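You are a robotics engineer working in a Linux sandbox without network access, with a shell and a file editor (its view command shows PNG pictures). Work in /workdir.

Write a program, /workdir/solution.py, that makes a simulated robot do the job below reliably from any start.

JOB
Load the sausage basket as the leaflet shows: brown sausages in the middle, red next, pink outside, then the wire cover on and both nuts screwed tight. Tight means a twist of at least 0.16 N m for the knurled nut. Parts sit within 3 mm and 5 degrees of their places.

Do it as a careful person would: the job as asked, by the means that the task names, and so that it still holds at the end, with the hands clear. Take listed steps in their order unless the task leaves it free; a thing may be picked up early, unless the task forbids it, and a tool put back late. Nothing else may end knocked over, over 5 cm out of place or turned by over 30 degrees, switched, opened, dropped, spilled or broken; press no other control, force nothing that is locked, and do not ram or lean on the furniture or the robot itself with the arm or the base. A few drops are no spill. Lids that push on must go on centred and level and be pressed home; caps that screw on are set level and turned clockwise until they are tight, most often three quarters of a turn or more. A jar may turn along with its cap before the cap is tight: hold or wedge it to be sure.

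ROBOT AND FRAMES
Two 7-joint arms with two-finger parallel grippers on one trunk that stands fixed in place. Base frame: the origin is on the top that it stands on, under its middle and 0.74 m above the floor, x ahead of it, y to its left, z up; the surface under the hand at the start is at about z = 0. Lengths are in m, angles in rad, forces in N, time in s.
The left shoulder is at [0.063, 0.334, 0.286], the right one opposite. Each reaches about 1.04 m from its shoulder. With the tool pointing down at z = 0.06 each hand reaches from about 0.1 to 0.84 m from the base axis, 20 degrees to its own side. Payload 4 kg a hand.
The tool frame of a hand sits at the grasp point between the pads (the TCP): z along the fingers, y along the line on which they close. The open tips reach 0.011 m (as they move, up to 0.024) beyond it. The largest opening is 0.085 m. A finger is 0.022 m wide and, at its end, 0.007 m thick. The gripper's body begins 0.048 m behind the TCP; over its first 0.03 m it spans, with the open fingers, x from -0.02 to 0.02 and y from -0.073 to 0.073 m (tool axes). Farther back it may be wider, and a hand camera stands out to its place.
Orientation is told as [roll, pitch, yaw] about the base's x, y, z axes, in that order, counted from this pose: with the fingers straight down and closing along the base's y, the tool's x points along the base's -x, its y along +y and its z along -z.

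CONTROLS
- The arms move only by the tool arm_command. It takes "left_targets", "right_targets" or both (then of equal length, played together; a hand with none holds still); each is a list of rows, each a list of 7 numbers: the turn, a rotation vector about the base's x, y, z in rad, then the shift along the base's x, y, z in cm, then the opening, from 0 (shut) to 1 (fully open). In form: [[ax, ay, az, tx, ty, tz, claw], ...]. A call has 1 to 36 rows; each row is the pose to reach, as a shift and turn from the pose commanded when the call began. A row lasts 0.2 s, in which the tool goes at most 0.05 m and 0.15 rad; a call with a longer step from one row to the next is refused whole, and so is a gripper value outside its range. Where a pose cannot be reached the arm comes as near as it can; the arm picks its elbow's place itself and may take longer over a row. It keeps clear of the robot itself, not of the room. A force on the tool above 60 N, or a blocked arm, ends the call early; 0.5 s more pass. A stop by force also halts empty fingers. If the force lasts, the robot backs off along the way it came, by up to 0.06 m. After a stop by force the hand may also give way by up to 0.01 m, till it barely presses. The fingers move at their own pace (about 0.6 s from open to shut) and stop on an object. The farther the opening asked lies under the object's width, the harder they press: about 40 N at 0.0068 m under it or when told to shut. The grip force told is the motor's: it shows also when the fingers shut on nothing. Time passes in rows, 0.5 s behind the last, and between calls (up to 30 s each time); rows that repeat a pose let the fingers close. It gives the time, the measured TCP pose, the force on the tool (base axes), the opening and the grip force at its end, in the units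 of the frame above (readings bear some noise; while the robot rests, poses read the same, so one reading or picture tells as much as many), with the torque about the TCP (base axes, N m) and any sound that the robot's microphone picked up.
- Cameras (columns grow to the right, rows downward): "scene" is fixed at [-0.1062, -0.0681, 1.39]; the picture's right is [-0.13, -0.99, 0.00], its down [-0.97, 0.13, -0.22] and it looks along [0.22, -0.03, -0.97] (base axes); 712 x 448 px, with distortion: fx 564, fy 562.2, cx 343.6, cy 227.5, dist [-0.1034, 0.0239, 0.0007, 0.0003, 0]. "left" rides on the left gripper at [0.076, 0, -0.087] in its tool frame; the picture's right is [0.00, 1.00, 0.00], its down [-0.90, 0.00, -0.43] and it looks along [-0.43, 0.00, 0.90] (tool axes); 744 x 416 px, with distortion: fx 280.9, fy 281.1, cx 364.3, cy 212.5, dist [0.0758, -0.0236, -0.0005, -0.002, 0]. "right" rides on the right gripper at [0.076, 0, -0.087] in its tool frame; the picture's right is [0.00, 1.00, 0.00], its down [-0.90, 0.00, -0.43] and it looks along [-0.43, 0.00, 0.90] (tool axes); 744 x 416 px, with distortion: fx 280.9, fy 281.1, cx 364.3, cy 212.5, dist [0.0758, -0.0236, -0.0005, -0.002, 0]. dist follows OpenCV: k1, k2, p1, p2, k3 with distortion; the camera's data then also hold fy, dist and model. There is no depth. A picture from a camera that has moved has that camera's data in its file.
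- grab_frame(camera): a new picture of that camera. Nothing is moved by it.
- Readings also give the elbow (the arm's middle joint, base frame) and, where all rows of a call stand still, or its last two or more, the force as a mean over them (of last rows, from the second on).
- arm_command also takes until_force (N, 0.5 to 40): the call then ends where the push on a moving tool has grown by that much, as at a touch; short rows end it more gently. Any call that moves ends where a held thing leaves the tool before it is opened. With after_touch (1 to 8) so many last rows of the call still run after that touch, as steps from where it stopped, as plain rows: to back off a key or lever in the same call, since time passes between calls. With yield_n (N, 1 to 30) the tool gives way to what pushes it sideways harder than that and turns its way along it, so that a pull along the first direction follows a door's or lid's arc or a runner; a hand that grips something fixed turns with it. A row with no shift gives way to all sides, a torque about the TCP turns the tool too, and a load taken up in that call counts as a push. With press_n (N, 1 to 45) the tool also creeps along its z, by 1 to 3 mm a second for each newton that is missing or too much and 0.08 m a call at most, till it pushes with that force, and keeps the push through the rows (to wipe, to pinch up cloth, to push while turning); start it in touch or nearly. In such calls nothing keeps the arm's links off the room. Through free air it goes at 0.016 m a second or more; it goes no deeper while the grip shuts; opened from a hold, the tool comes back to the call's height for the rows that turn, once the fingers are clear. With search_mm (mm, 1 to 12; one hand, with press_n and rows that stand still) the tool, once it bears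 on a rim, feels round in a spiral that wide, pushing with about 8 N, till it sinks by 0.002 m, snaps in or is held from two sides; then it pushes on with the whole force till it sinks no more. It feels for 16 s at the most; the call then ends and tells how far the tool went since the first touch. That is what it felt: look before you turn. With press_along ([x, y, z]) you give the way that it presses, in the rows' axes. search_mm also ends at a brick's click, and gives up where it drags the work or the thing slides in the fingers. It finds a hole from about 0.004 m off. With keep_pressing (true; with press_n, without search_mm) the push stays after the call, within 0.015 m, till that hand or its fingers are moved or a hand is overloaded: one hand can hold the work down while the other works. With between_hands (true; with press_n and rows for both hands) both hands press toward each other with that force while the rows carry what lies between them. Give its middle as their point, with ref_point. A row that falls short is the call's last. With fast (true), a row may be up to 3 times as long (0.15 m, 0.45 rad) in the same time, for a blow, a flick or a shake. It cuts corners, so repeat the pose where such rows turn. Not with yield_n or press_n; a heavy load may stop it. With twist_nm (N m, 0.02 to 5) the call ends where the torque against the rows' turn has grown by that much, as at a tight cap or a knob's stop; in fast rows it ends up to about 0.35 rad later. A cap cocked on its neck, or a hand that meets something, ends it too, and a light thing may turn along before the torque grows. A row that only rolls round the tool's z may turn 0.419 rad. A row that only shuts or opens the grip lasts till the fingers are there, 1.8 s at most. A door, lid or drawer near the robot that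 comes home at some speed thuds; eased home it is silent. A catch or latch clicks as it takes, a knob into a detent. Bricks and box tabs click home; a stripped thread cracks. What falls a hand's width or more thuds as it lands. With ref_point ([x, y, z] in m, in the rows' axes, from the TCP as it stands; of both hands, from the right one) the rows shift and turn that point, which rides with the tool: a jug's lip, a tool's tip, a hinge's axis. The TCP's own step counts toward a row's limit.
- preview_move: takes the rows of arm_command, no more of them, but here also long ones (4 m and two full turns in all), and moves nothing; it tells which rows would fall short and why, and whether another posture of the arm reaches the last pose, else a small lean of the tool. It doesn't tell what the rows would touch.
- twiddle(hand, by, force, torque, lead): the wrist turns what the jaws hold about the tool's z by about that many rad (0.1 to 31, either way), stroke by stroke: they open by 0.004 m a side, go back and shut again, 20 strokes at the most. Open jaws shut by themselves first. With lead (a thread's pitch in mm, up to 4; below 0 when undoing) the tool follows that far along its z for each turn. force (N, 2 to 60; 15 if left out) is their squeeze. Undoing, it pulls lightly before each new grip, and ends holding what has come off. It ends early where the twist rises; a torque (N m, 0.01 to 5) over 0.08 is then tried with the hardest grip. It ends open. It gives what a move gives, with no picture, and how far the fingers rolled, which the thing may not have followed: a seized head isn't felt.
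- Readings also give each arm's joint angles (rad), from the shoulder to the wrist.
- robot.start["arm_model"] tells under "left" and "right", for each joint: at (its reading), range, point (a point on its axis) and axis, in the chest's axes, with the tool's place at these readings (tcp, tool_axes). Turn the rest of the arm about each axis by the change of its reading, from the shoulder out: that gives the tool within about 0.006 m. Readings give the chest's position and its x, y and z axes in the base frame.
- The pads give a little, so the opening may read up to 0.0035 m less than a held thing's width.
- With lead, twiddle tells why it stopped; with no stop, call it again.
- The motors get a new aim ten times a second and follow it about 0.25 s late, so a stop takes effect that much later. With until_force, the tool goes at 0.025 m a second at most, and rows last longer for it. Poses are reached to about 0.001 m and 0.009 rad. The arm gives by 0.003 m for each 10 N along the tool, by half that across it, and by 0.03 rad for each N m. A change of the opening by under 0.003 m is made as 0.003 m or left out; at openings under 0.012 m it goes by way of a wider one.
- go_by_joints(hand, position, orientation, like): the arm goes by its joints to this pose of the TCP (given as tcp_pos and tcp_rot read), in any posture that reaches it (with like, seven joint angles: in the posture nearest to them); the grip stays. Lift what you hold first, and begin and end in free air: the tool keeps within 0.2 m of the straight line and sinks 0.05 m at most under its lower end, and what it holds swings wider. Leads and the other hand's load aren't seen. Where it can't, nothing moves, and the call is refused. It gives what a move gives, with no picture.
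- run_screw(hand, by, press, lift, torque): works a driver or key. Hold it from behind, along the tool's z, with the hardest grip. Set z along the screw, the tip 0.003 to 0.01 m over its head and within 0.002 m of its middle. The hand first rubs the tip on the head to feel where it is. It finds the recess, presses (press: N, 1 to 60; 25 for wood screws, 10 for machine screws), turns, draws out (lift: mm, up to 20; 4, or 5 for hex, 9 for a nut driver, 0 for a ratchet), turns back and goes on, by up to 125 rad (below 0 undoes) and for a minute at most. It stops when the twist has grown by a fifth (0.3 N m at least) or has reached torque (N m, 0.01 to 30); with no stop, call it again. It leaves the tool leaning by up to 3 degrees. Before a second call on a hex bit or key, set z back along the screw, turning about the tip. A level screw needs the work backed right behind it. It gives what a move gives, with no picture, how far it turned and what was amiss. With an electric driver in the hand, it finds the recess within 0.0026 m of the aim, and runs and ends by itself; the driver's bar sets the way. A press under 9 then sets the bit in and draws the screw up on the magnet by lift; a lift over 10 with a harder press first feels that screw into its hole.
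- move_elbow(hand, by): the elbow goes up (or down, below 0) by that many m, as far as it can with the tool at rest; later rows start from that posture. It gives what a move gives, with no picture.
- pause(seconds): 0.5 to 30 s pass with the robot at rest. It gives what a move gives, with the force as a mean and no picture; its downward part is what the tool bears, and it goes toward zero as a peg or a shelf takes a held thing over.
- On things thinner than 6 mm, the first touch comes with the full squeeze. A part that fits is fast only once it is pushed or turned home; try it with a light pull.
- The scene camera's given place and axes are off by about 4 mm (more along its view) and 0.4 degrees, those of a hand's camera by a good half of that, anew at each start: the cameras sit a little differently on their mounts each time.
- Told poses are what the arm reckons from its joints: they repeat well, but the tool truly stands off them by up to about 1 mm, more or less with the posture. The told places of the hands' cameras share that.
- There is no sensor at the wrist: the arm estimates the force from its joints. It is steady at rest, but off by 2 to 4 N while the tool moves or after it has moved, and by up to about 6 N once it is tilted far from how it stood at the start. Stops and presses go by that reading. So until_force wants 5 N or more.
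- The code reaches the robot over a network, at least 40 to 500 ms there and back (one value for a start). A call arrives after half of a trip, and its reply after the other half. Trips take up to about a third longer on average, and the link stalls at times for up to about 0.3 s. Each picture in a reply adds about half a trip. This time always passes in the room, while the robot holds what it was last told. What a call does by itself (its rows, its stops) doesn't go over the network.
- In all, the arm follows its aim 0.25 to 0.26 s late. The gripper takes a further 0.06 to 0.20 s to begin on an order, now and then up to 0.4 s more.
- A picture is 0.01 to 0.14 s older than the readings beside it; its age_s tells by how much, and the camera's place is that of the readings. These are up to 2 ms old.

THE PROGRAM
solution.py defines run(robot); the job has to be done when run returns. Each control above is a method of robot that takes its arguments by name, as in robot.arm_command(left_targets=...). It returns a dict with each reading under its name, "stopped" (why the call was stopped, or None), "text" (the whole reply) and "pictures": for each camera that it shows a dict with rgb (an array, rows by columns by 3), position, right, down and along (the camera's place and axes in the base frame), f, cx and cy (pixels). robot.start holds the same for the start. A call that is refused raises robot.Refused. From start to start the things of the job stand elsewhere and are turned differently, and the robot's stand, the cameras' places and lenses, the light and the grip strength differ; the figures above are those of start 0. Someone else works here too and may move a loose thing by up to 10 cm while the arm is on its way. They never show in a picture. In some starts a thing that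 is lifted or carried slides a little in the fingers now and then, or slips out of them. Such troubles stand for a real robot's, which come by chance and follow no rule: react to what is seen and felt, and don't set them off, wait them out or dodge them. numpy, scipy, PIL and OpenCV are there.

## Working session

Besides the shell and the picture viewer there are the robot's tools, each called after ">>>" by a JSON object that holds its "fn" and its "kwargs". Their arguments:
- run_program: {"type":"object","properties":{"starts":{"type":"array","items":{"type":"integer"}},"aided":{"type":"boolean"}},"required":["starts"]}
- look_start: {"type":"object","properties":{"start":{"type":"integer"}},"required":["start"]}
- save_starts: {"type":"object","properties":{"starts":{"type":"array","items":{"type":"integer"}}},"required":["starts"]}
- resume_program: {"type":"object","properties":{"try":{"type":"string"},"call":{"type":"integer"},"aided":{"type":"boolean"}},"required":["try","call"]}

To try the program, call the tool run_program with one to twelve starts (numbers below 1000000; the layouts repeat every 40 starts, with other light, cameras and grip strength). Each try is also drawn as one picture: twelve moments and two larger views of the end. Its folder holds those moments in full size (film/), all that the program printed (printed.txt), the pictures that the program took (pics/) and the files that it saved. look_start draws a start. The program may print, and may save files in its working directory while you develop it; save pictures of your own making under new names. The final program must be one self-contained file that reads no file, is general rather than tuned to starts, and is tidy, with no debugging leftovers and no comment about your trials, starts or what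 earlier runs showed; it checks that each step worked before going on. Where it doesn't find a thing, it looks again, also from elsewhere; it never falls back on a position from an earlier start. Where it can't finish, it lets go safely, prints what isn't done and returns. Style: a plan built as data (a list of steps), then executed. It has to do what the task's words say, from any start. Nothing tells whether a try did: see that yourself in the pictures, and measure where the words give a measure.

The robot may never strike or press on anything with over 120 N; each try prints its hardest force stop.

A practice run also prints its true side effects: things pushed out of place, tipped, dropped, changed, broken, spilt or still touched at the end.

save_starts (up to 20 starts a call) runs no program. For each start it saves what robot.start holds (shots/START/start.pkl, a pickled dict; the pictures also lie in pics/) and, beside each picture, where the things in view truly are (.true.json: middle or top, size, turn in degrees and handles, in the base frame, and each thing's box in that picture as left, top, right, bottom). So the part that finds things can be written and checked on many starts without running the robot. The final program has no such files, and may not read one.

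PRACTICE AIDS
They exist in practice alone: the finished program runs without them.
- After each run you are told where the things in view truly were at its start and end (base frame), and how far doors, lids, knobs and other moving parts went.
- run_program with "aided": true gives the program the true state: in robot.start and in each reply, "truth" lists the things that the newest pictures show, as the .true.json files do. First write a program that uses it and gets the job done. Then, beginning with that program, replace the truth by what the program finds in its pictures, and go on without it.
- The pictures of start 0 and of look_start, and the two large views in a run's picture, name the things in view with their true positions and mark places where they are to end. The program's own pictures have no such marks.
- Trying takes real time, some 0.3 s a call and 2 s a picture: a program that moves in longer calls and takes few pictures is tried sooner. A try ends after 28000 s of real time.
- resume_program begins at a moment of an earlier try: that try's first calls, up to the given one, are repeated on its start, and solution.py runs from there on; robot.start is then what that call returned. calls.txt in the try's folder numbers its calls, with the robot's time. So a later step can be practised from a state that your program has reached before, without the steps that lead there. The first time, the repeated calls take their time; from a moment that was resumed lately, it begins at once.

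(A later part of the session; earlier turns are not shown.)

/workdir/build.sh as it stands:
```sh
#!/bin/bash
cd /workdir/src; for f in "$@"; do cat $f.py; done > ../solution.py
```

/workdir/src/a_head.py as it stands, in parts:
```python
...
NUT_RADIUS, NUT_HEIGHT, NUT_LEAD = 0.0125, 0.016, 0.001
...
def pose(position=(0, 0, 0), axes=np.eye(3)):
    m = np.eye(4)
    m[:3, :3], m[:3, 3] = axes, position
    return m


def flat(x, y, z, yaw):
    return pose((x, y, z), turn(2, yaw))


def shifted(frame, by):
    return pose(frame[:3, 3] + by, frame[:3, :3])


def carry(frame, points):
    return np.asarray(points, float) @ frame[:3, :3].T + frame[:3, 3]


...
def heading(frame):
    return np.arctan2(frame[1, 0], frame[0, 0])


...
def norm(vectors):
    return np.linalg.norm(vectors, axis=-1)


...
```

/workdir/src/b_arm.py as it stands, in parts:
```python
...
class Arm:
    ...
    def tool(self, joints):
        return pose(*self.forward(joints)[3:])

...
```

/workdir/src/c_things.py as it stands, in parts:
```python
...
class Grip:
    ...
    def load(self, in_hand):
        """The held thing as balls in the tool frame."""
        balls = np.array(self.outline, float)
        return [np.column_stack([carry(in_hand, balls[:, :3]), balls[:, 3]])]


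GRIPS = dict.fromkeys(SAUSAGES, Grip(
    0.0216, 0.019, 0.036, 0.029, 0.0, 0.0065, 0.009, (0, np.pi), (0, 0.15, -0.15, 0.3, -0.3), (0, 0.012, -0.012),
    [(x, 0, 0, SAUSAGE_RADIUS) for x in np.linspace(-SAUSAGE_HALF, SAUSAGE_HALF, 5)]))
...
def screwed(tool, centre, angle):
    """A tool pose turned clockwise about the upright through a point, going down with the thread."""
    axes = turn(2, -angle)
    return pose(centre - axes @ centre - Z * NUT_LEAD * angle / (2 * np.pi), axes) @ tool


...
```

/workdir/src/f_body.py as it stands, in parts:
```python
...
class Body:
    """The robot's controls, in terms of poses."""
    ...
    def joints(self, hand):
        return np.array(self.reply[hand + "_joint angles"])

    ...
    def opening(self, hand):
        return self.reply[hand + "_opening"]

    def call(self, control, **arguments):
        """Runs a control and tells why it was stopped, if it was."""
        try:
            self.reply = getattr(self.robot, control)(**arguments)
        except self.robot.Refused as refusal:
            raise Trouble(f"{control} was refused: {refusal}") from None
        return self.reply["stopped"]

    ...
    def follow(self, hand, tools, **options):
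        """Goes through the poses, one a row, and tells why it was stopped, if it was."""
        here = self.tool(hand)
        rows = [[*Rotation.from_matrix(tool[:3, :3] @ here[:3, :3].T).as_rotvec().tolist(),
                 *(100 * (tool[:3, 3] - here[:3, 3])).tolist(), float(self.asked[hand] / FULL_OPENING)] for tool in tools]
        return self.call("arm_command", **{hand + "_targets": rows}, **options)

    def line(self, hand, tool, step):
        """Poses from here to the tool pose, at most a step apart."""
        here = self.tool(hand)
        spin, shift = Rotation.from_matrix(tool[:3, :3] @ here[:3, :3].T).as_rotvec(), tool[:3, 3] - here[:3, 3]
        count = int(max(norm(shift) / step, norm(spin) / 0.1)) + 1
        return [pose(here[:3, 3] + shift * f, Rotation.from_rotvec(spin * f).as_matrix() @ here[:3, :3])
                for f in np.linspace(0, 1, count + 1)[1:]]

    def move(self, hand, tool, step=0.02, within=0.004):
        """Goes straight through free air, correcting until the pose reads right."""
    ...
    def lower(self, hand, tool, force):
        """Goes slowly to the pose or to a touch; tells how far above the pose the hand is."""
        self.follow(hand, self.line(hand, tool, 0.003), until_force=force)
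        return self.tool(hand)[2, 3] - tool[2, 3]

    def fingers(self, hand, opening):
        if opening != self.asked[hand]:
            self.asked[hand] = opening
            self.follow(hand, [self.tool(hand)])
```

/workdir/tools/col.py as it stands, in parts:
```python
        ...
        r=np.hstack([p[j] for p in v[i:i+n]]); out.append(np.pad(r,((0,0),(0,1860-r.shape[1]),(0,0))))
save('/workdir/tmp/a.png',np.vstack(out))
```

View /workdir/runs/011_start13/film.png

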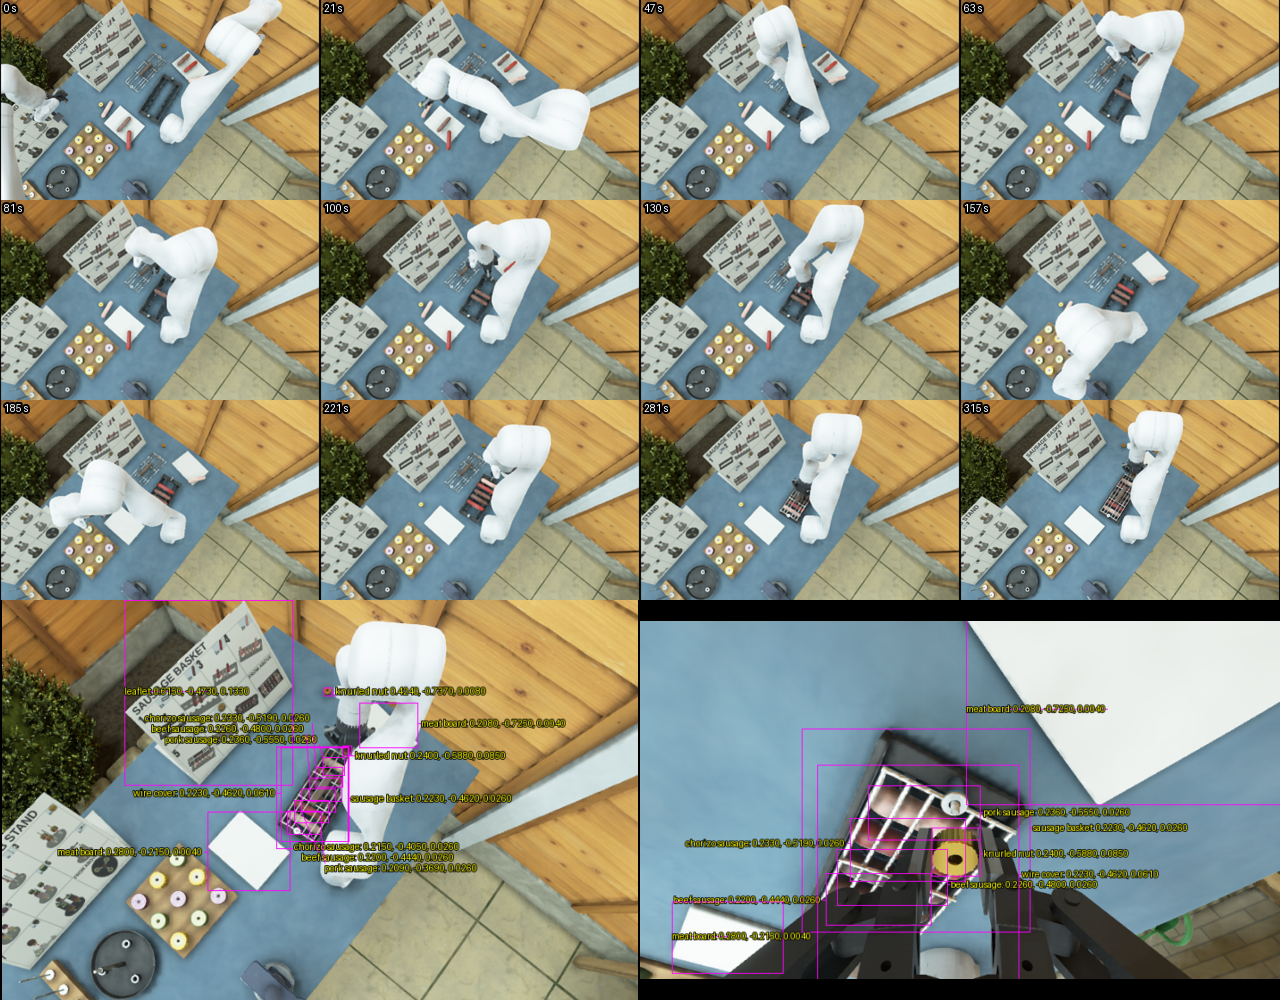

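```bash
cd /workdir/src && cat > exp3.py <<'E'

def run(robot):
    b=Body(robot); h='right' if robot.start['right_opening']<0.03 else 'left'; b.asked[h]=0.019
    def tr():
        r=robot.grab_frame(camera=h)
        return [(t['centre'],t['yaw'],t['tilt']) for t in r['truth'] if t['name'] in('knurled nut','sausage basket') and t['centre'][2]>0.02]
    def rep(tag,t=False):
        r=b.reply; print(tag,r['time'],r[h+'_tcp_pos'],'F',r[h+'_ft_force'],'Mz',r[h+'_moment'][2],'q',np.round(b.joints(h),2),(r['stopped'] or '')[:70],tr() if t else '')
    T=b.tool(h); rep('start',1)
    b.lower(h,shifted(T,-0.034*Z),5); rep('down',1)
    T=b.tool(h); c=carry(T,[0,0,0.0195]); sweep=2.0; tot=0
    for k in range(24):
        n=int(np.ceil(sweep/0.4))
        stop=b.follow(h,[screwed(T,c,a) for a in np.linspace(0,sweep,n+1)[1:]],twist_nm=0.2)
        tot+=sweep; rep(f'turn{k}',k<3 or bool(stop))
        if stop and tot>36+4: break
        b.fingers(h,0.033)
        T2=b.tool(h); ang=(heading(T)-heading(T2))%(2*np.pi)
        T=shifted(T,-Z*NUT_LEAD*ang/2/np.pi)
        b.follow(h,[screwed(T,c,a) for a in np.linspace(ang,0,n+1)[1:]]); 
        b.fingers(h,0.012)
    b.fingers(h,0.04); b.move(h,shifted(b.tool(h),0.05*Z)); rep('end',1)
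E
cd ..; ./build.sh a_head b_arm c_things f_body dev_log exp3
```

```text
(no output)
```

>>> {"fn": "resume_program", "kwargs": {"try": "runs/011_start13", "call": 196, "aided": true}}

```text
start 13: the program crashed; ended at 330 s after 12 calls; force stops 0; side effects: none; picture: runs/012_start13/film.png
truly, at the start (base frame, m): sausage basket middle [0.223, -0.462, 0.026], turned -82.0 degrees; pork sausage middle [0.412, -0.218, 0.012], turned -168.0 degrees; chorizo sausage middle [0.204, -0.169, 0.02], turned 38.0 degrees; beef sausage middle [0.28, -0.215, 0.02], turned 0.0 degrees; beef sausage middle [0.268, -0.735, 0.02], turned -5.0 degrees; chorizo sausage middle [0.208, -0.725, 0.02], turned -10.0 degrees; pork sausage middle [0.131, -0.683, 0.02], turned 145.0 degrees; wire cover middle [0.397, -0.535, 0.022], turned -90.0 degrees; knurled nut middle [0.457, -0.216, 0.008], turned 69.0 degrees; knurled nut middle [0.424, -0.737, 0.008], turned 34.0 degrees; meat board middle [0.208, -0.725, 0.004], turned -100.0 degrees; courgette slice middle [0.406, -0.072, 0.022], turned -130.0 degrees; corn wheel middle [0.406, 0.003, 0.023], turned -170.0 degrees; corn wheel middle [0.33, -0.072, 0.023], turned 110.0 degrees; onion slice middle [0.33, 0.003, 0.02], turned 70.0 degrees; onion slice middle [0.406, 0.078, 0.02], turned 150.0 degrees
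truly, at the end (base frame, m): sausage basket middle [0.223, -0.462, 0.026], turned -82.0 degrees; pork sausage middle [0.237, -0.555, 0.026], turned 98.0 degrees; chorizo sausage middle [0.216, -0.405, 0.026], turned -82.0 degrees; beef sausage middle [0.226, -0.48, 0.026], turned -82.0 degrees; beef sausage middle [0.221, -0.444, 0.026], turned -82.0 degrees; chorizo sausage middle [0.233, -0.519, 0.026], turned -82.0 degrees; pork sausage middle [0.209, -0.369, 0.026], turned 98.0 degrees; wire cover middle [0.224, -0.462, 0.061], turned -82.0 degrees; knurled nut middle [0.24, -0.588, 0.056], turned 150.0 degrees; knurled nut middle [0.424, -0.737, 0.008], turned 34.0 degrees; meat board middle [0.208, -0.725, 0.004], turned -100.0 degrees; meat board middle [0.28, -0.215, 0.004], turned -90.0 degrees; leaflet middle [0.615, -0.473, 0.133], turned -89.0 degrees
start 314.6 [0.2427, -0.5909, 0.1046] F [1.3, 0.9, 0.9] Mz 0.07 q [-0.99  0.44 -0.04  2.08  0.03  0.76  0.02]  [([0.223, -0.462, 0.026], -82.0, 0), ([0.24, -0.588, 0.085], 18.0, 0)]
down 318.1 [0.2422, -0.5908, 0.0764] F [0.3, 1.3, 0.9] Mz 0.2 q [-0.99  0.5  -0.04  2.11  0.04  0.66  0.02] stopped in row 12 (right hand): the force on the tool changed by as mu [([0.223, -0.462, 0.026], -82.0, 0), ([0.24, -0.588, 0.057], 19.0, 0)]
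turn0 320.5 [0.2371, -0.5886, 0.0759] F [-1.8, 0.8, 1.5] Mz 0.15 q [-0.82  0.43  0.36  2.31 -0.65  0.48 -1.18]  [([0.223, -0.462, 0.026], -82.0, 0), ([0.241, -0.588, 0.057], -94.0, 0)]
turn1 327.8 [0.2375, -0.5883, 0.0757] F [1.1, 1.1, 1.7] Mz 0.27 q [-0.82  0.43  0.37  2.31 -0.67  0.48 -1.16] stopped in row 5 (right hand): the torque grew by the amount asked; th [([0.223, -0.462, 0.026], -82.0, 0), ([0.24, -0.588, 0.056], 150.0, 0)]
Traceback (most recent call last):
  File "solution.py", line 520, in run
    b.follow(h,[screwed(T,c,a) for a in np.linspace(ang,0,n+1)[1:]]);
    ~~~~~~~~^^^^^^^^^^^^^^^^^^^^^^^^^^^^^^^^^^^^^^^^^^^^^^^^^^^^^^^^
  File "solution.py", line 459, in follow
    return self.call("arm_command", **{hand + "_targets": rows}, **options)
           ~~~~~~~~~^^^^^^^^^^^^^^^^^^^^^^^^^^^^^^^^^^^^^^^^^^^^^^^^^^^^^^^
  File "solution.py", line 439, in call
    raise Trouble(f"{control} was refused: {refusal}") from None
<run_path>.Trouble: arm_command was refused: row 1 steps farther than a row can; nothing moved
```

```bash
cd /workdir/src && cat > exp3.py <<'E'

def run(robot):
    b=Body(robot); h='right' if robot.start['right_opening']<0.03 else 'left'; b.asked[h]=0.019
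    def tr():
        r=robot.grab_frame(camera=h)
        return [(t['centre'],t['yaw'],t['tilt']) for t in r['truth'] if t['name'] in('knurled nut','sausage basket') and t['centre'][2]>0.02]
    def st():
        r=b.reply; return f"z {r[h+'_tcp_pos'][2]} yaw {r[h+'_tcp_rot'][2]} Fz {r[h+'_ft_force'][2]} Mz {r[h+'_moment'][2]} g {r[h+'_grip_force']}"
    T=b.tool(h)
    b.lower(h,shifted(T,-0.034*Z),5)
    T=b.tool(h); c=carry(T,[0,0,0.0195]); sweep=2.0; tot=0
    for k in range(23):
        n=int(np.ceil(sweep/0.14))
        P=[screwed(T,c,a) for a in np.linspace(0,sweep,n+1)[1:]]
        stop=b.follow(h,P+P[-1:]*3); a=st()
        b.fingers(h,0.033); b.call('pause',seconds=0.5); print(k,b.reply['time'],a,'|',st(),np.round(b.joints(h)[[0,2]],2),stop,tr() if k%4==0 or k>16 else '')
        T=shifted(T,-Z*NUT_LEAD*sweep/2/np.pi*(k<19))
        b.follow(h,[screwed(T,c,a) for a in np.linspace(sweep,0,n+1)[1:]]); 
        b.fingers(h,0.019 if k<20 else 0)
    b.fingers(h,0.04); b.move(h,shifted(b.tool(h),0.05*Z)); print(tr())
E
cd ..; ./build.sh a_head b_arm c_things f_body dev_log exp3
```

```text
(no output)
```

>>> {"fn": "resume_program", "kwargs": {"try": "runs/011_start13", "call": 196, "aided": true}}

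```text
start 13: the program ran to its end; ended at 605 s after 130 calls; force stops 0; side effects: none; picture: runs/013_start13/film.png
truly, at the start (base frame, m): sausage basket middle [0.223, -0.462, 0.026], turned -82.0 degrees; pork sausage middle [0.412, -0.218, 0.012], turned -168.0 degrees; chorizo sausage middle [0.204, -0.169, 0.02], turned 38.0 degrees; beef sausage middle [0.28, -0.215, 0.02], turned 0.0 degrees; beef sausage middle [0.268, -0.735, 0.02], turned -5.0 degrees; chorizo sausage middle [0.208, -0.725, 0.02], turned -10.0 degrees; pork sausage middle [0.131, -0.683, 0.02], turned 145.0 degrees; wire cover middle [0.397, -0.535, 0.022], turned -90.0 degrees; knurled nut middle [0.457, -0.216, 0.008], turned 69.0 degrees; knurled nut middle [0.424, -0.737, 0.008], turned 34.0 degrees; meat board middle [0.208, -0.725, 0.004], turned -100.0 degrees; courgette slice middle [0.406, -0.072, 0.022], turned -130.0 degrees; corn wheel middle [0.406, 0.003, 0.023], turned -170.0 degrees; corn wheel middle [0.33, -0.072, 0.023], turned 110.0 degrees; onion slice middle [0.33, 0.003, 0.02], turned 70.0 degrees; onion slice middle [0.406, 0.078, 0.02], turned 150.0 degrees
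truly, at the end (base frame, m): sausage basket middle [0.223, -0.463, 0.026], turned -82.0 degrees; pork sausage middle [0.236, -0.556, 0.026], turned 98.0 degrees; chorizo sausage middle [0.216, -0.406, 0.026], turned -82.0 degrees; beef sausage middle [0.226, -0.481, 0.026], turned -82.0 degrees; beef sausage middle [0.221, -0.445, 0.026], turned -82.0 degrees; chorizo sausage middle [0.233, -0.52, 0.026], turned -82.0 degrees; pork sausage middle [0.21, -0.369, 0.026], turned 98.0 degrees; wire cover middle [0.224, -0.463, 0.061], turned -82.0 degrees; knurled nut middle [0.241, -0.588, 0.051], turned -2.0 degrees; knurled nut middle [0.424, -0.737, 0.008], turned 34.0 degrees; meat board middle [0.208, -0.725, 0.004], turned -100.0 degrees; leaflet middle [0.615, -0.473, 0.133], turned -89.0 degrees; meat board middle [0.28, -0.215, 0.004], turned -90.0 degrees
.34] None 
7 410.3 z 0.0737 yaw 0.232 Fz 1.3 Mz 0.16 g 17.3 | z 0.074 yaw 0.232 Fz 1.4 Mz 0.06 g 0.2 [-0.84  0.34] None 
8 421.9 z 0.0732 yaw 0.23 Fz 0.5 Mz 0.26 g 17.8 | z 0.0741 yaw 0.239 Fz 0.7 Mz 0.18 g 0.1 [-0.84  0.33] None [([0.223, -0.462, 0.026], -82.0, 0), ([0.241, -0.588, 0.054], 65.0, 0)]
9 435.2 z 0.073 yaw 0.232 Fz 1.6 Mz 0.12 g 18.4 | z 0.073 yaw 0.232 Fz 1.7 Mz 0.11 g 0.1 [-0.85  0.33] None 
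10 448.2 z 0.0728 yaw 0.234 Fz 1.6 Mz 0.15 g 18.5 | z 0.0728 yaw 0.234 Fz 1.4 Mz 0.14 g 0.1 [-0.85  0.33] None 
11 460.1 z 0.073 yaw 0.231 Fz 2.2 Mz 0.16 g 17.4 | z 0.0722 yaw 0.236 Fz 1.5 Mz 0.12 g 0.1 [-0.85  0.33] None 
12 472.0 z 0.0724 yaw 0.225 Fz -0.6 Mz 0.18 g 17.7 | z 0.0725 yaw 0.234 Fz 0.3 Mz 0.19 g 0.1 [-0.84  0.33] None [([0.223, -0.462, 0.026], -82.0, 0), ([0.241, -0.588, 0.053], -30.0, 0)]
13 484.3 z 0.0721 yaw 0.23 Fz 1.7 Mz 0.13 g 18.0 | z 0.0718 yaw 0.23 Fz 1.1 Mz 0.12 g 0.0 [-0.87  0.31] None 
14 497.1 z 0.0715 yaw 0.225 Fz 0.3 Mz 0.11 g 17.8 | z 0.0714 yaw 0.234 Fz 0.4 Mz -0.03 g 0.1 [-0.83  0.34] None 
15 509.8 z 0.0714 yaw 0.232 Fz 0.8 Mz 0.18 g 18.1 | z 0.0715 yaw 0.232 Fz -0.9 Mz 0.24 g 0.0 [-0.85  0.33] None 
16 522.1 z 0.071 yaw 0.234 Fz 0.9 Mz 0.05 g 17.1 | z 0.071 yaw 0.234 Fz 0.7 Mz 0.11 g 0.0 [-0.86  0.32] None [([0.223, -0.463, 0.026], -82.0, 0), ([0.241, -0.588, 0.052], -124.0, 0)]
17 534.4 z 0.0707 yaw 0.229 Fz 0.3 Mz 0.16 g 18.2 | z 0.0706 yaw 0.229 Fz 0.1 Mz 0.05 g 0.0 [-0.84  0.34] None [([0.223, -0.463, 0.026], -82.0, 0), ([0.241, -0.588, 0.051], 121.0, 0)]
18 546.5 z 0.0703 yaw 0.234 Fz -0.7 Mz 0.21 g 18.8 | z 0.0703 yaw 0.234 Fz -0.7 Mz 0.18 g 0.0 [-0.86  0.32] None [([0.223, -0.463, 0.026], -82.0, 0), ([0.241, -0.588, 0.051], 11.0, 0)]
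19 559.2 z 0.0696 yaw 0.236 Fz 1.5 Mz 0.26 g 18.4 | z 0.0698 yaw 0.236 Fz 1.2 Mz 0.08 g 0.1 [-0.86  0.32] None [([0.223, -0.463, 0.026], -82.0, 0), ([0.24, -0.589, 0.051], 7.0, 0)]
20 571.8 z 0.0697 yaw 0.236 Fz 0.8 Mz 0.27 g 17.7 | z 0.0697 yaw 0.236 Fz 0.9 Mz 0.21 g 0.1 [-0.87  0.3 ] None [([0.223, -0.463, 0.026], -82.0, 0), ([0.241, -0.588, 0.051], 7.0, 0)]
21 584.2 z 0.0698 yaw 0.234 Fz 1.6 Mz 0.1 g 30.5 | z 0.0698 yaw 0.234 Fz 1.6 Mz 0.17 g 0.1 [-0.87  0.31] None [([0.223, -0.463, 0.026], -82.0, 0), ([0.241, -0.588, 0.051], -2.0, 0)]
22 596.2 z 0.07 yaw 0.23 Fz 1.9 Mz 0.33 g 30.7 | z 0.07 yaw 0.23 Fz 0.5 Mz 0.21 g 0.0 [-0.87  0.31] None [([0.223, -0.463, 0.026], -82.0, 0), ([0.24, -0.589, 0.051], -2.0, 0)]
[([0.223, -0.463, 0.026], -82.0, 0), ([0.241, -0.588, 0.051], -2.0, 0)]
```

```bash
cd /workdir; grep -n "" runs/013_start13/calls.txt | sed -n '300,312p' | cut -c1-100; cd src; cat > exp4.py <<'E'

def run(robot):
    b=Body(robot); h='right'; 
    def tr(r):
        return [t['yaw'] for t in r.get('truth',[]) if t['name'] in('knurled nut',) and t['centre'][2]>0.02]
    T=b.tool(h); c=carry(T,[0,0,0.0195]); T=screwed(T,c,-0.9); b.asked[h]=0.033; b.move(h,T)
    b.fingers(h,0); robot.grab_frame(camera=h)
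    M=[]
    for i in range(8): b.call('pause',seconds=0.5); M.append(b.reply[h+'_moment'][2])
    print('rest',M,tr(b.reply))
    b.call('pause',seconds=10);print(b.reply['text'])
    out=[]
    for rep in range(3):
        for a in list(np.arange(-0.1,-1.0,-0.1))+list(np.arange(-0.9,0.6,0.05)):
            b.follow(h,b.line(h,screwed(T,c,a),0.01))
            out.append((rep,a,b.reply[h+'_tcp_rot'][2],b.reply[h+'_moment'][2],*tr(b.reply)))
        b.fingers(h,0.033); b.move(h,T); b.fingers(h,0); print(tr(robot.grab_frame(camera=h)))
    import pickle; pickle.dump(out,open('tq.pkl','wb'))
    b.fingers(h,0.04)
E
cd ..; ./build.sh a_head b_arm c_things f_body dev_log exp4; tail -12 runs/013_start13/calls.txt
```

```text
300:300 556.9 s arm_command
301:301 558.0 s arm_command
302:302 559.2 s pause
303:303 559.4 s grab_frame
304:304 563.3 s arm_command
305:305 565.0 s arm_command
306:306 569.3 s arm_command
307:307 570.5 s arm_command
308:308 571.8 s pause
309:309 572.0 s grab_frame
310:310 575.9 s arm_command
311:311 577.3 s arm_command
312:312 581.7 s arm_command
315 584.5 s grab_frame
316 588.3 s arm_command
317 589.5 s arm_command
318 593.8 s arm_command
319 595.0 s arm_command
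320 596.2 s pause
321 596.5 s grab_frame
322 600.4 s arm_command
323 601.7 s arm_command
324 602.8 s arm_command
325 604.5 s arm_command
326 604.7 s grab_frame
```

>>> {"fn": "resume_program", "kwargs": {"try": "runs/013_start13", "call": 303, "aided": true}}

```text
start 13: the program ran to its end; ended at 720 s after 143 calls; force stops 0; side effects: none; picture: runs/014_start13/film.png
truly, at the start (base frame, m): sausage basket middle [0.223, -0.462, 0.026], turned -82.0 degrees; pork sausage middle [0.412, -0.218, 0.012], turned -168.0 degrees; chorizo sausage middle [0.204, -0.169, 0.02], turned 38.0 degrees; beef sausage middle [0.28, -0.215, 0.02], turned 0.0 degrees; beef sausage middle [0.268, -0.735, 0.02], turned -5.0 degrees; chorizo sausage middle [0.208, -0.725, 0.02], turned -10.0 degrees; pork sausage middle [0.131, -0.683, 0.02], turned 145.0 degrees; wire cover middle [0.397, -0.535, 0.022], turned -90.0 degrees; knurled nut middle [0.457, -0.216, 0.008], turned 69.0 degrees; knurled nut middle [0.424, -0.737, 0.008], turned 34.0 degrees; meat board middle [0.208, -0.725, 0.004], turned -100.0 degrees; courgette slice middle [0.406, -0.072, 0.022], turned -130.0 degrees; corn wheel middle [0.406, 0.003, 0.023], turned -170.0 degrees; corn wheel middle [0.33, -0.072, 0.023], turned 110.0 degrees; onion slice middle [0.33, 0.003, 0.02], turned 70.0 degrees; onion slice middle [0.406, 0.078, 0.02], turned 150.0 degrees
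truly, at the end (base frame, m): sausage basket middle [0.225, -0.46, 0.026], turned -81.0 degrees; pork sausage middle [0.24, -0.553, 0.026], turned 99.0 degrees; chorizo sausage middle [0.216, -0.403, 0.026], turned -81.0 degrees; beef sausage middle [0.228, -0.478, 0.026], turned -81.0 degrees; beef sausage middle [0.222, -0.442, 0.026], turned -81.0 degrees; chorizo sausage middle [0.235, -0.517, 0.026], turned -81.0 degrees; pork sausage middle [0.21, -0.367, 0.026], turned 99.0 degrees; wire cover middle [0.225, -0.46, 0.061], turned -81.0 degrees; knurled nut middle [0.244, -0.586, 0.051], turned 0.0 degrees; knurled nut middle [0.424, -0.737, 0.008], turned 34.0 degrees; meat board middle [0.208, -0.725, 0.004], turned -100.0 degrees; meat board middle [0.28, -0.215, 0.004], turned -90.0 degrees; leaflet middle [0.615, -0.473, 0.133], turned -89.0 degrees
rest [0.18, 0.04, 0.05, 0.09, 0.24, 0.01, 0.06, 0.14] [7.0]
time: 584.6
left_tcp_pos: [0.2709, 0.444, 0.5323]
left_tcp_rot: [-0.002, 0.346, -2.646]
left_ft_force: [0.3, -0.8, -1.2]
left_mean force: [0.4, -0.82, -1.31]
left_moment: [-0.11, 0.07, -0.02]
left_opening: 0.0852
left_grip_force: 0.1
left_joint angles: [-0.457, -0.353, 0.019, 1.452, 0.016, 1.696, -0.016]
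left_elbow: [-0.073, 0.2709, 0.6811]
right_tcp_pos: [0.2394, -0.591, 0.0701]
right_tcp_rot: [0.0, -0.134, 1.133]
right_ft_force: [-0.2, 1.9, 0.6]
right_mean force: [-0.47, 1.89, 0.55]
right_moment: [-0.12, -0.09, 0.15]
right_opening: 0.0248
right_grip_force: 30.6
right_joint angles: [-0.951, 0.489, 0.166, 2.189, -0.339, 0.579, -0.613]
right_elbow: [0.171, -0.4951, 0.6571]
chest position: [-0.0001, 0.0002, 0.2857]
chest axes: [[1.0, 0.0, 0.0], [0.0, 1.0, 0.0], [0.0, 0.0, 1.0]]
[1.0]
[1.0]
[0.0]
```

```bash
cd /workdir; python - <<'E'
import pickle,numpy as np
import matplotlib; matplotlib.use('Agg'); import matplotlib.pyplot as P
o=np.array(pickle.load(open('runs/014_start13/tq.pkl','rb')))
f,a=P.subplots(3,1,figsize=(12,8),sharex=True)
a[0].plot(np.degrees(o[:,2]),'.-');a[1].plot(o[:,3],'.-');a[2].plot(o[:,4],'.-')
for x in a:x.grid()
P.savefig('tmp/a.png')
E
```

```text
Traceback (most recent call last):
  File "<stdin>", line 2, in <module>
ModuleNotFoundError: No module named 'matplotlib'
```

View /workdir/tmp/a.png

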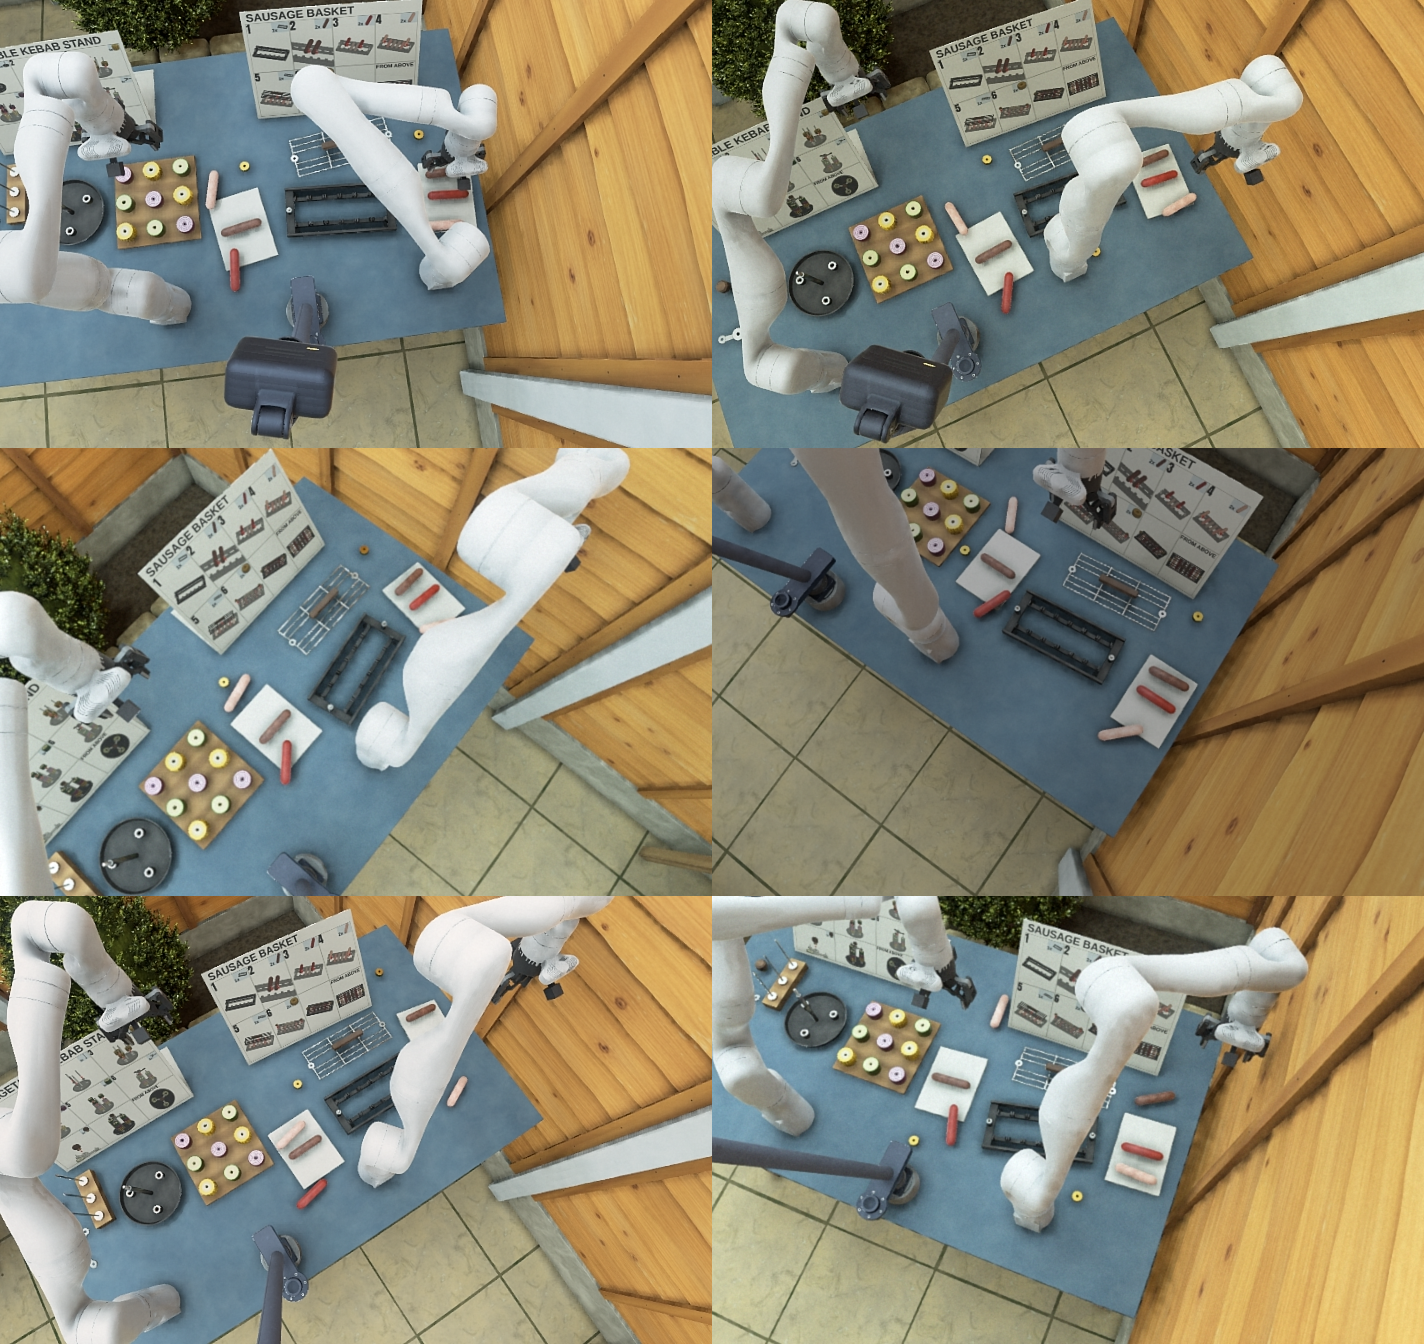

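```bash
cd /workdir; python - <<'E'
import pickle,numpy as np
o=np.array(pickle.load(open('runs/014_start13/tq.pkl','rb'))).reshape(3,-1,5)
np.set_printoptions(precision=2,suppress=True,linewidth=200)
for i in range(0,o.shape[1],2): print(f'{o[0,i,1]:.2f} tool',np.degrees(o[:,i,2]).round(1),'nut',o[:,i,4],'Mz',o[:,i:i+2,3].mean().round(2))
E
```

```text
-0.10 tool [70.4 70.5 70.5] nut [12.  1.  1.] Mz 0.02
-0.30 tool [82.  82.2 82.3] nut [24.  4.  5.] Mz -0.03
-0.50 tool [93.4 93.8 94.2] nut [35. 15. 17.] Mz 0.05
-0.70 tool [105.1 105.1 105.3] nut [47. 28. 28.] Mz 0.11
-0.90 tool [116.2 116.8 116.8] nut [58. 40. 40.] Mz 0.14
-0.85 tool [114.  113.8 113.5] nut [56. 37. 37.] Mz 0.19
-0.75 tool [108.1 107.9 108.3] nut [51. 32. 32.] Mz 0.25
-0.65 tool [102.2 102.5 102.5] nut [45. 26. 26.] Mz 0.15
-0.55 tool [96.8 97.  96.6] nut [40. 21. 20.] Mz 0.22
-0.45 tool [90.7 91.  90.7] nut [34. 15. 15.] Mz 0.2
-0.35 tool [85.1 85.3 85.2] nut [29. 10. 11.] Mz 0.32
-0.25 tool [79.5 79.5 79.8] nut [23.  6.  6.] Mz 0.34
-0.15 tool [73.7 73.6 73.3] nut [18.  2.  2.] Mz 0.36
-0.05 tool [68.  67.6 67.7] nut [18.  1.  1.] Mz 0.3
0.05 tool [62.3 61.7 62. ] nut [15.  2.  1.] Mz 0.26
0.15 tool [56.9 56.7 56.2] nut [11.  1.  1.] Mz 0.23
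0.25 tool [50.7 50.7 50.6] nut [7. 2. 2.] Mz 0.26
0.35 tool [44.6 45.3 45.4] nut [3. 1. 1.] Mz 0.44
0.45 tool [39.1 39.2 39.1] nut [1. 1. 1.] Mz 0.36
0.55 tool [33.4 33.3 33.4] nut [1. 1. 1.] Mz 0.36
```

```bash
cd /workdir/src; cat > exp4.py <<'E'

def run(robot):
    b=Body(robot); h='right'; robot.grab_frame(camera=h)
    def nut():
        b.call('pause',seconds=0.5)
        N=[t for t in b.reply['truth'] if t['name']=='knurled nut' and t['centre'][2]>0.02][0]
        B=[t for t in b.reply['truth'] if t['name']=='sausage basket']
        return np.array(N['centre']),N['yaw']-(B[0]['yaw']+82 if B else 0)
    y0=np.radians(65); b.asked[h]=0.033; b.move(h,shifted(b.tool(h),0.02*Z)); robot.grab_frame(camera=h)
    def at(pitch=0,dz=0,yaw=y0):
        c,_=nut(); b.fingers(h,0.033); T=flat(c[0],c[1],0.0513+dz,yaw)@GRIPS['nut'].tool(pitch); b.move(h,T,within=0.0005); return T,c
    def stroke(T,c,a,row=0.14,**k):
        P=[screwed(T,c,x) for x in np.linspace(0,a,int(np.ceil(abs(a)/row))+1)[1:]]; return b.follow(h,P+P[-1:],**k)
    def undo():
        T,c=at(0,0,y0-0.8); b.fingers(h,0); stroke(T,c,-0.9); b.fingers(h,0.033); return nut()[1]
    for tq in (0.03,0.08,0.12,0.16,0.2,0.25,0.5):
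        u=undo(); at(); b.call('twiddle',hand=h,by=2.0,force=15,torque=tq,lead=1); b.asked[h]=b.opening(h)
        print('tw',tq,u,nut()[1],b.reply['stopped'] ,flush=True)
    for name,sq,pitch,dz,row,k in [('g5',0.0233,0,0,0.14,{}),('g10',0.0215,0,0,0.14,{}),('g18',0.019,0,0,0.14,{}),('slow',0,0,0,0.03,{}),('mid',0,0,0,0.14,{}),('roll',0,0,0,0.41,{}),('deep',0,0,-0.003,0.14,{}),('high',0,0,0.005,0.14,{}),('p-.3',0,-0.3,0,0.14,{}),('p-.3fast',0,-0.3,0,0.4,dict(fast=True)),('p-.6',0,-0.6,0,0.14,{})]:
        u=undo(); T,c=at(pitch,dz); b.fingers(h,sq); g=b.reply[h+'_grip_force']; stroke(T,c,1.05,row,**k); a=nut()[1]
        T,c=at(pitch,dz); b.fingers(h,sq); stroke(T,c,1.05,row,**k)
        print(name,g,u,a,nut())
    b.fingers(h,0.04)
E
cd ..; sed -i 's/b.call(.twiddle.,hand=h,by=2.0,force=15,torque=tq,lead=1); b.asked\[h\]=b.opening(h)/why=b.call("twiddle",hand=h,by=2.0,force=15,torque=tq,lead=1); b.asked[h]=b.opening(h)/; s/nut()\[1\],b.reply\[.stopped.\] ,flush/nut()[1],why,flush/' src/exp4.py; ./build.sh a_head b_arm c_things f_body dev_log exp4
```

```text
(no output)
```

>>> {"fn": "resume_program", "kwargs": {"try": "runs/013_start13", "call": 303, "aided": true}}

```text
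start 13: the program ran to its end; ended at 1151 s after 339 calls; force stops 0; side effects: none; picture: runs/015_start13/film.png
truly, at the start (base frame, m): sausage basket middle [0.223, -0.462, 0.026], turned -82.0 degrees; pork sausage middle [0.412, -0.218, 0.012], turned -168.0 degrees; chorizo sausage middle [0.204, -0.169, 0.02], turned 38.0 degrees; beef sausage middle [0.28, -0.215, 0.02], turned 0.0 degrees; beef sausage middle [0.268, -0.735, 0.02], turned -5.0 degrees; chorizo sausage middle [0.208, -0.725, 0.02], turned -10.0 degrees; pork sausage middle [0.131, -0.683, 0.02], turned 145.0 degrees; wire cover middle [0.397, -0.535, 0.022], turned -90.0 degrees; knurled nut middle [0.457, -0.216, 0.008], turned 69.0 degrees; knurled nut middle [0.424, -0.737, 0.008], turned 34.0 degrees; meat board middle [0.208, -0.725, 0.004], turned -100.0 degrees; courgette slice middle [0.406, -0.072, 0.022], turned -130.0 degrees; corn wheel middle [0.406, 0.003, 0.023], turned -170.0 degrees; corn wheel middle [0.33, -0.072, 0.023], turned 110.0 degrees; onion slice middle [0.33, 0.003, 0.02], turned 70.0 degrees; onion slice middle [0.406, 0.078, 0.02], turned 150.0 degrees
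truly, at the end (base frame, m): sausage basket middle [0.22, -0.462, 0.026], turned -84.0 degrees; pork sausage middle [0.23, -0.556, 0.026], turned 96.0 degrees; chorizo sausage middle [0.214, -0.405, 0.026], turned -84.0 degrees; beef sausage middle [0.222, -0.48, 0.026], turned -84.0 degrees; beef sausage middle [0.218, -0.444, 0.026], turned -84.0 degrees; chorizo sausage middle [0.228, -0.519, 0.026], turned -84.0 degrees; pork sausage middle [0.209, -0.368, 0.026], turned 96.0 degrees; wire cover middle [0.221, -0.462, 0.061], turned -84.0 degrees; knurled nut middle [0.234, -0.588, 0.051], turned -3.0 degrees; knurled nut middle [0.424, -0.737, 0.008], turned 34.0 degrees; meat board middle [0.208, -0.725, 0.004], turned -100.0 degrees; meat board middle [0.28, -0.215, 0.004], turned -90.0 degrees; leaflet middle [0.615, -0.473, 0.133], turned -89.0 degrees
tw 0.03 56.0 15.0 the twist at the wrist rose to the torque asked for
tw 0.08 66.0 6.0 the twist at the wrist rose to the torque asked for
tw 0.12 55.0 11.0 the twist at the wrist rose to the torque asked for
tw 0.16 58.0 7.0 the twist at the wrist rose to the torque asked for
tw 0.2 56.0 5.0 the twist at the wrist rose to the torque asked for
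tw 0.25 55.0 3.0 the twist at the wrist rose to the torque asked for
tw 0.5 54.0 -1.0 None
g5 17.1 25.0 -1.0 (array([ 0.24 , -0.588,  0.051]), -1.0)
g10 17.2 52.0 10.0 (array([ 0.239, -0.588,  0.051]), 7.0)
g18 17.8 56.0 11.0 (array([ 0.239, -0.588,  0.051]), 7.0)
slow 30.8 57.0 5.0 (array([ 0.237, -0.588,  0.051]), 0.0)
mid 30.1 51.0 -1.0 (array([ 0.236, -0.588,  0.051]), -1.0)
roll 30.0 26.0 -2.0 (array([ 0.235, -0.588,  0.051]), -2.0)
deep 31.3 24.0 0.0 (array([ 0.234, -0.588,  0.051]), -1.0)
high 30.7 26.0 0.0 (array([ 0.234, -0.588,  0.051]), -1.0)
p-.3 30.7 26.0 0.0 (array([ 0.234, -0.588,  0.051]), -1.0)
p-.3fast 31.4 25.0 -1.0 (array([ 0.234, -0.588,  0.051]), -1.0)
p-.6 31.0 25.0 0.0 (array([ 0.234, -0.588,  0.051]), -1.0)
```

```bash
cd /workdir/src; cat > exp4.py <<'E'

def run(robot):
    b=Body(robot); h='right'; robot.grab_frame(camera=h)
    def nut():
        N=[t for t in b.reply['truth'] if t['name']=='knurled nut' and t['centre'][2]>0.02][0]
        return np.array(N['centre']),N['yaw']
    y0=np.radians(65); b.asked[h]=0.033; b.move(h,shifted(b.tool(h),0.02*Z)); robot.grab_frame(camera=h); b.call('pause',seconds=0.5)
    def at(pitch=0,dz=0,yaw=y0):
        c,_=nut(); b.fingers(h,0.033); T=flat(c[0],c[1],0.0513+dz,yaw)@GRIPS['nut'].tool(pitch); b.move(h,T); return T,c
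    def stroke(T,c,a,row=0.14,**k):
        P=[screwed(T,c,x) for x in np.linspace(0,a,int(np.ceil(abs(a)/row))+1)[1:]]; return b.follow(h,P,**k)
    for pitch in (0,-0.5):
      for sq in (0,0.033):
        for tq in (0.15,0.22,0.3,None):
            out=[];M=[]
            for i in range(5):
                T,c=at(pitch); b.fingers(h,sq); m0=b.reply[h+'_moment'][2]; s=stroke(T,c,0.7,**({'twist_nm':tq} if tq else {})); out.append(s[15] if s else '-'); M.append((m0,b.reply[h+'_moment'][2]))
            print(pitch,sq,tq,''.join(out),np.mean(M,0).round(2),nut())
    b.fingers(h,0.04)
E
cd ..; ./build.sh a_head b_arm c_things f_body dev_log exp4
```

```text
(no output)
```

>>> {"fn": "resume_program", "kwargs": {"try": "runs/013_start13", "call": 303, "aided": true}}

```text
start 13: the program ran to its end; ended at 976 s after 245 calls; force stops 0; side effects: none; picture: runs/016_start13/film.png
truly, at the start (base frame, m): sausage basket middle [0.223, -0.462, 0.026], turned -82.0 degrees; pork sausage middle [0.412, -0.218, 0.012], turned -168.0 degrees; chorizo sausage middle [0.204, -0.169, 0.02], turned 38.0 degrees; beef sausage middle [0.28, -0.215, 0.02], turned 0.0 degrees; beef sausage middle [0.268, -0.735, 0.02], turned -5.0 degrees; chorizo sausage middle [0.208, -0.725, 0.02], turned -10.0 degrees; pork sausage middle [0.131, -0.683, 0.02], turned 145.0 degrees; wire cover middle [0.397, -0.535, 0.022], turned -90.0 degrees; knurled nut middle [0.457, -0.216, 0.008], turned 69.0 degrees; knurled nut middle [0.424, -0.737, 0.008], turned 34.0 degrees; meat board middle [0.208, -0.725, 0.004], turned -100.0 degrees; courgette slice middle [0.406, -0.072, 0.022], turned -130.0 degrees; corn wheel middle [0.406, 0.003, 0.023], turned -170.0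 degrees; corn wheel middle [0.33, -0.072, 0.023], turned 110.0 degrees; onion slice middle [0.33, 0.003, 0.02], turned 70.0 degrees; onion slice middle [0.406, 0.078, 0.02], turned 150.0 degrees
truly, at the end (base frame, m): sausage basket middle [0.221, -0.463, 0.026], turned -83.0 degrees; pork sausage middle [0.233, -0.557, 0.026], turned 97.0 degrees; chorizo sausage middle [0.215, -0.406, 0.026], turned -83.0 degrees; beef sausage middle [0.224, -0.481, 0.026], turned -83.0 degrees; beef sausage middle [0.219, -0.445, 0.026], turned -83.0 degrees; chorizo sausage middle [0.23, -0.52, 0.026], turned -83.0 degrees; pork sausage middle [0.209, -0.369, 0.026], turned 97.0 degrees; wire cover middle [0.222, -0.463, 0.061], turned -83.0 degrees; knurled nut middle [0.237, -0.589, 0.051], turned -6.0 degrees; knurled nut middle [0.424, -0.737, 0.008], turned 34.0 degrees; meat board middle [0.208, -0.725, 0.004], turned -100.0 degrees; meat board middle [0.28, -0.215, 0.004], turned -90.0 degrees; leaflet middle [0.615, -0.473, 0.133], turned -89.0 degrees
0 0 0.15 23242 [0.18 0.01] (array([ 0.24 , -0.589,  0.051]), 0.0)
0 0 0.22 44252 [0.13 0.02] (array([ 0.24 , -0.589,  0.051]), -1.0)
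0 0 0.3 5--54 [0.23 0.19] (array([ 0.24 , -0.589,  0.051]), -2.0)
0 0 None ----- [0.16 0.26] (array([ 0.24 , -0.589,  0.051]), -3.0)
0 0.033 0.15 ----- [0.18 0.18] (array([ 0.24 , -0.589,  0.051]), -3.0)
0 0.033 0.22 ----- [0.19 0.12] (array([ 0.24 , -0.589,  0.051]), -3.0)
0 0.033 0.3 ----- [0.15 0.16] (array([ 0.24 , -0.589,  0.051]), -3.0)
0 0.033 None ----- [0.13 0.13] (array([ 0.24 , -0.589,  0.051]), -3.0)
-0.5 0 0.15 22252 [0.08 0.15] (array([ 0.24 , -0.589,  0.051]), -3.0)
-0.5 0 0.22 -5252 [0.15 0.13] (array([ 0.238, -0.589,  0.051]), -4.0)
-0.5 0 0.3 -5-2- [0.15 0.14] (array([ 0.237, -0.589,  0.051]), -5.0)
-0.5 0 None ----- [0.14 0.15] (array([ 0.237, -0.589,  0.051]), -6.0)
-0.5 0.033 0.15 -332- [0.04 0.08] (array([ 0.237, -0.589,  0.051]), -6.0)
-0.5 0.033 0.22 ----- [0.07 0.12] (array([ 0.237, -0.589,  0.051]), -6.0)
-0.5 0.033 0.3 5---- [0.08 0.1 ] (array([ 0.237, -0.589,  0.051]), -6.0)
-0.5 0.033 None ----- [0.14 0.13] (array([ 0.237, -0.589,  0.051]), -6.0)
```

```bash
cd /workdir/src; cat > exp4.py <<'E'

def run(robot):
    b=Body(robot); h='right' if robot.start['right_opening']<0.03 else 'left'; b.asked[h]=0.019; robot.grab_frame(camera=h); b.call('pause',seconds=0.5)
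    def get(n): return [t for t in b.reply['truth'] if t['name']==n and t['centre'][2]>0.02][0]
    def F(): b.call('pause',seconds=1); return b.reply[h+'_mean force'][2]
    def stroke(T,c,a,row=0.14,**k):
        P=[screwed(T,c,x) for x in np.linspace(0,a,int(np.ceil(abs(a)/row))+1)[1:]]; return b.follow(h,P,**k)
    T0=b.tool(h)
    for off,sw in [((0.003,0),0.7),((0,0.003),0.7),((0.002,0),0.7),((0,-0.002),0.7),((-0.0015,0),0.7),((0,0.001),0.7),((0,0),0.0),((0,0),0.3),((0,0),0.7)]:
        B=get('sausage basket'); N=np.array(get('knurled nut')['centre']); a=np.radians(B['yaw']); S=[np.array(B['centre'])+s*0.127*np.array([np.cos(a),np.sin(a),0]) for s in(1,-1)]
        S=min(S,key=lambda s:norm(s-N)); T=shifted(b.tool(h),[S[0]-N[0]+off[0],S[1]-N[1]+off[1],0.066-N[2]]); b.move(h,T,within=0.0004)
        b.lower(h,shifted(T,-0.012*Z),6); T=b.tool(h); z=T[2,3]; n1=get('knurled nut')['centre']; c=carry(T,[0,0,0.0195])
        if sw: stroke(shifted(T,-0.001*Z),c,sw)
        T1=b.tool(h); f0=F(); b.follow(h,b.line(h,shifted(T1,0.004*Z),0.002)); f1=F(); z1=b.tool(h)[2,3]-T1[2,3]; B2=get('sausage basket'); n2=get('knurled nut')
        print(off,sw,'z',z,n1,'after',round(T1[2,3],4),'F',f0,f1,'rise',round(z1,4),n2['centre'],n2['tilt'],B2['centre'],B2['tilt'])
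        b.follow(h,b.line(h,T1,0.002)); stroke(T1,c,-sw-0.4); b.follow(h,b.line(h,shifted(b.tool(h),0.012*Z),0.002),until_force=6)
        B2=get('sausage basket')
        if B2['centre'][2]>0.0265 or b.reply['stopped']: print('stuck',B2['centre'],b.reply['stopped'])
        b.move(h,pose(b.tool(h)[:3,3],T0[:3,:3]))
E
cd ..; ./build.sh a_head b_arm c_things f_body dev_log exp4
```

```text
(no output)
```

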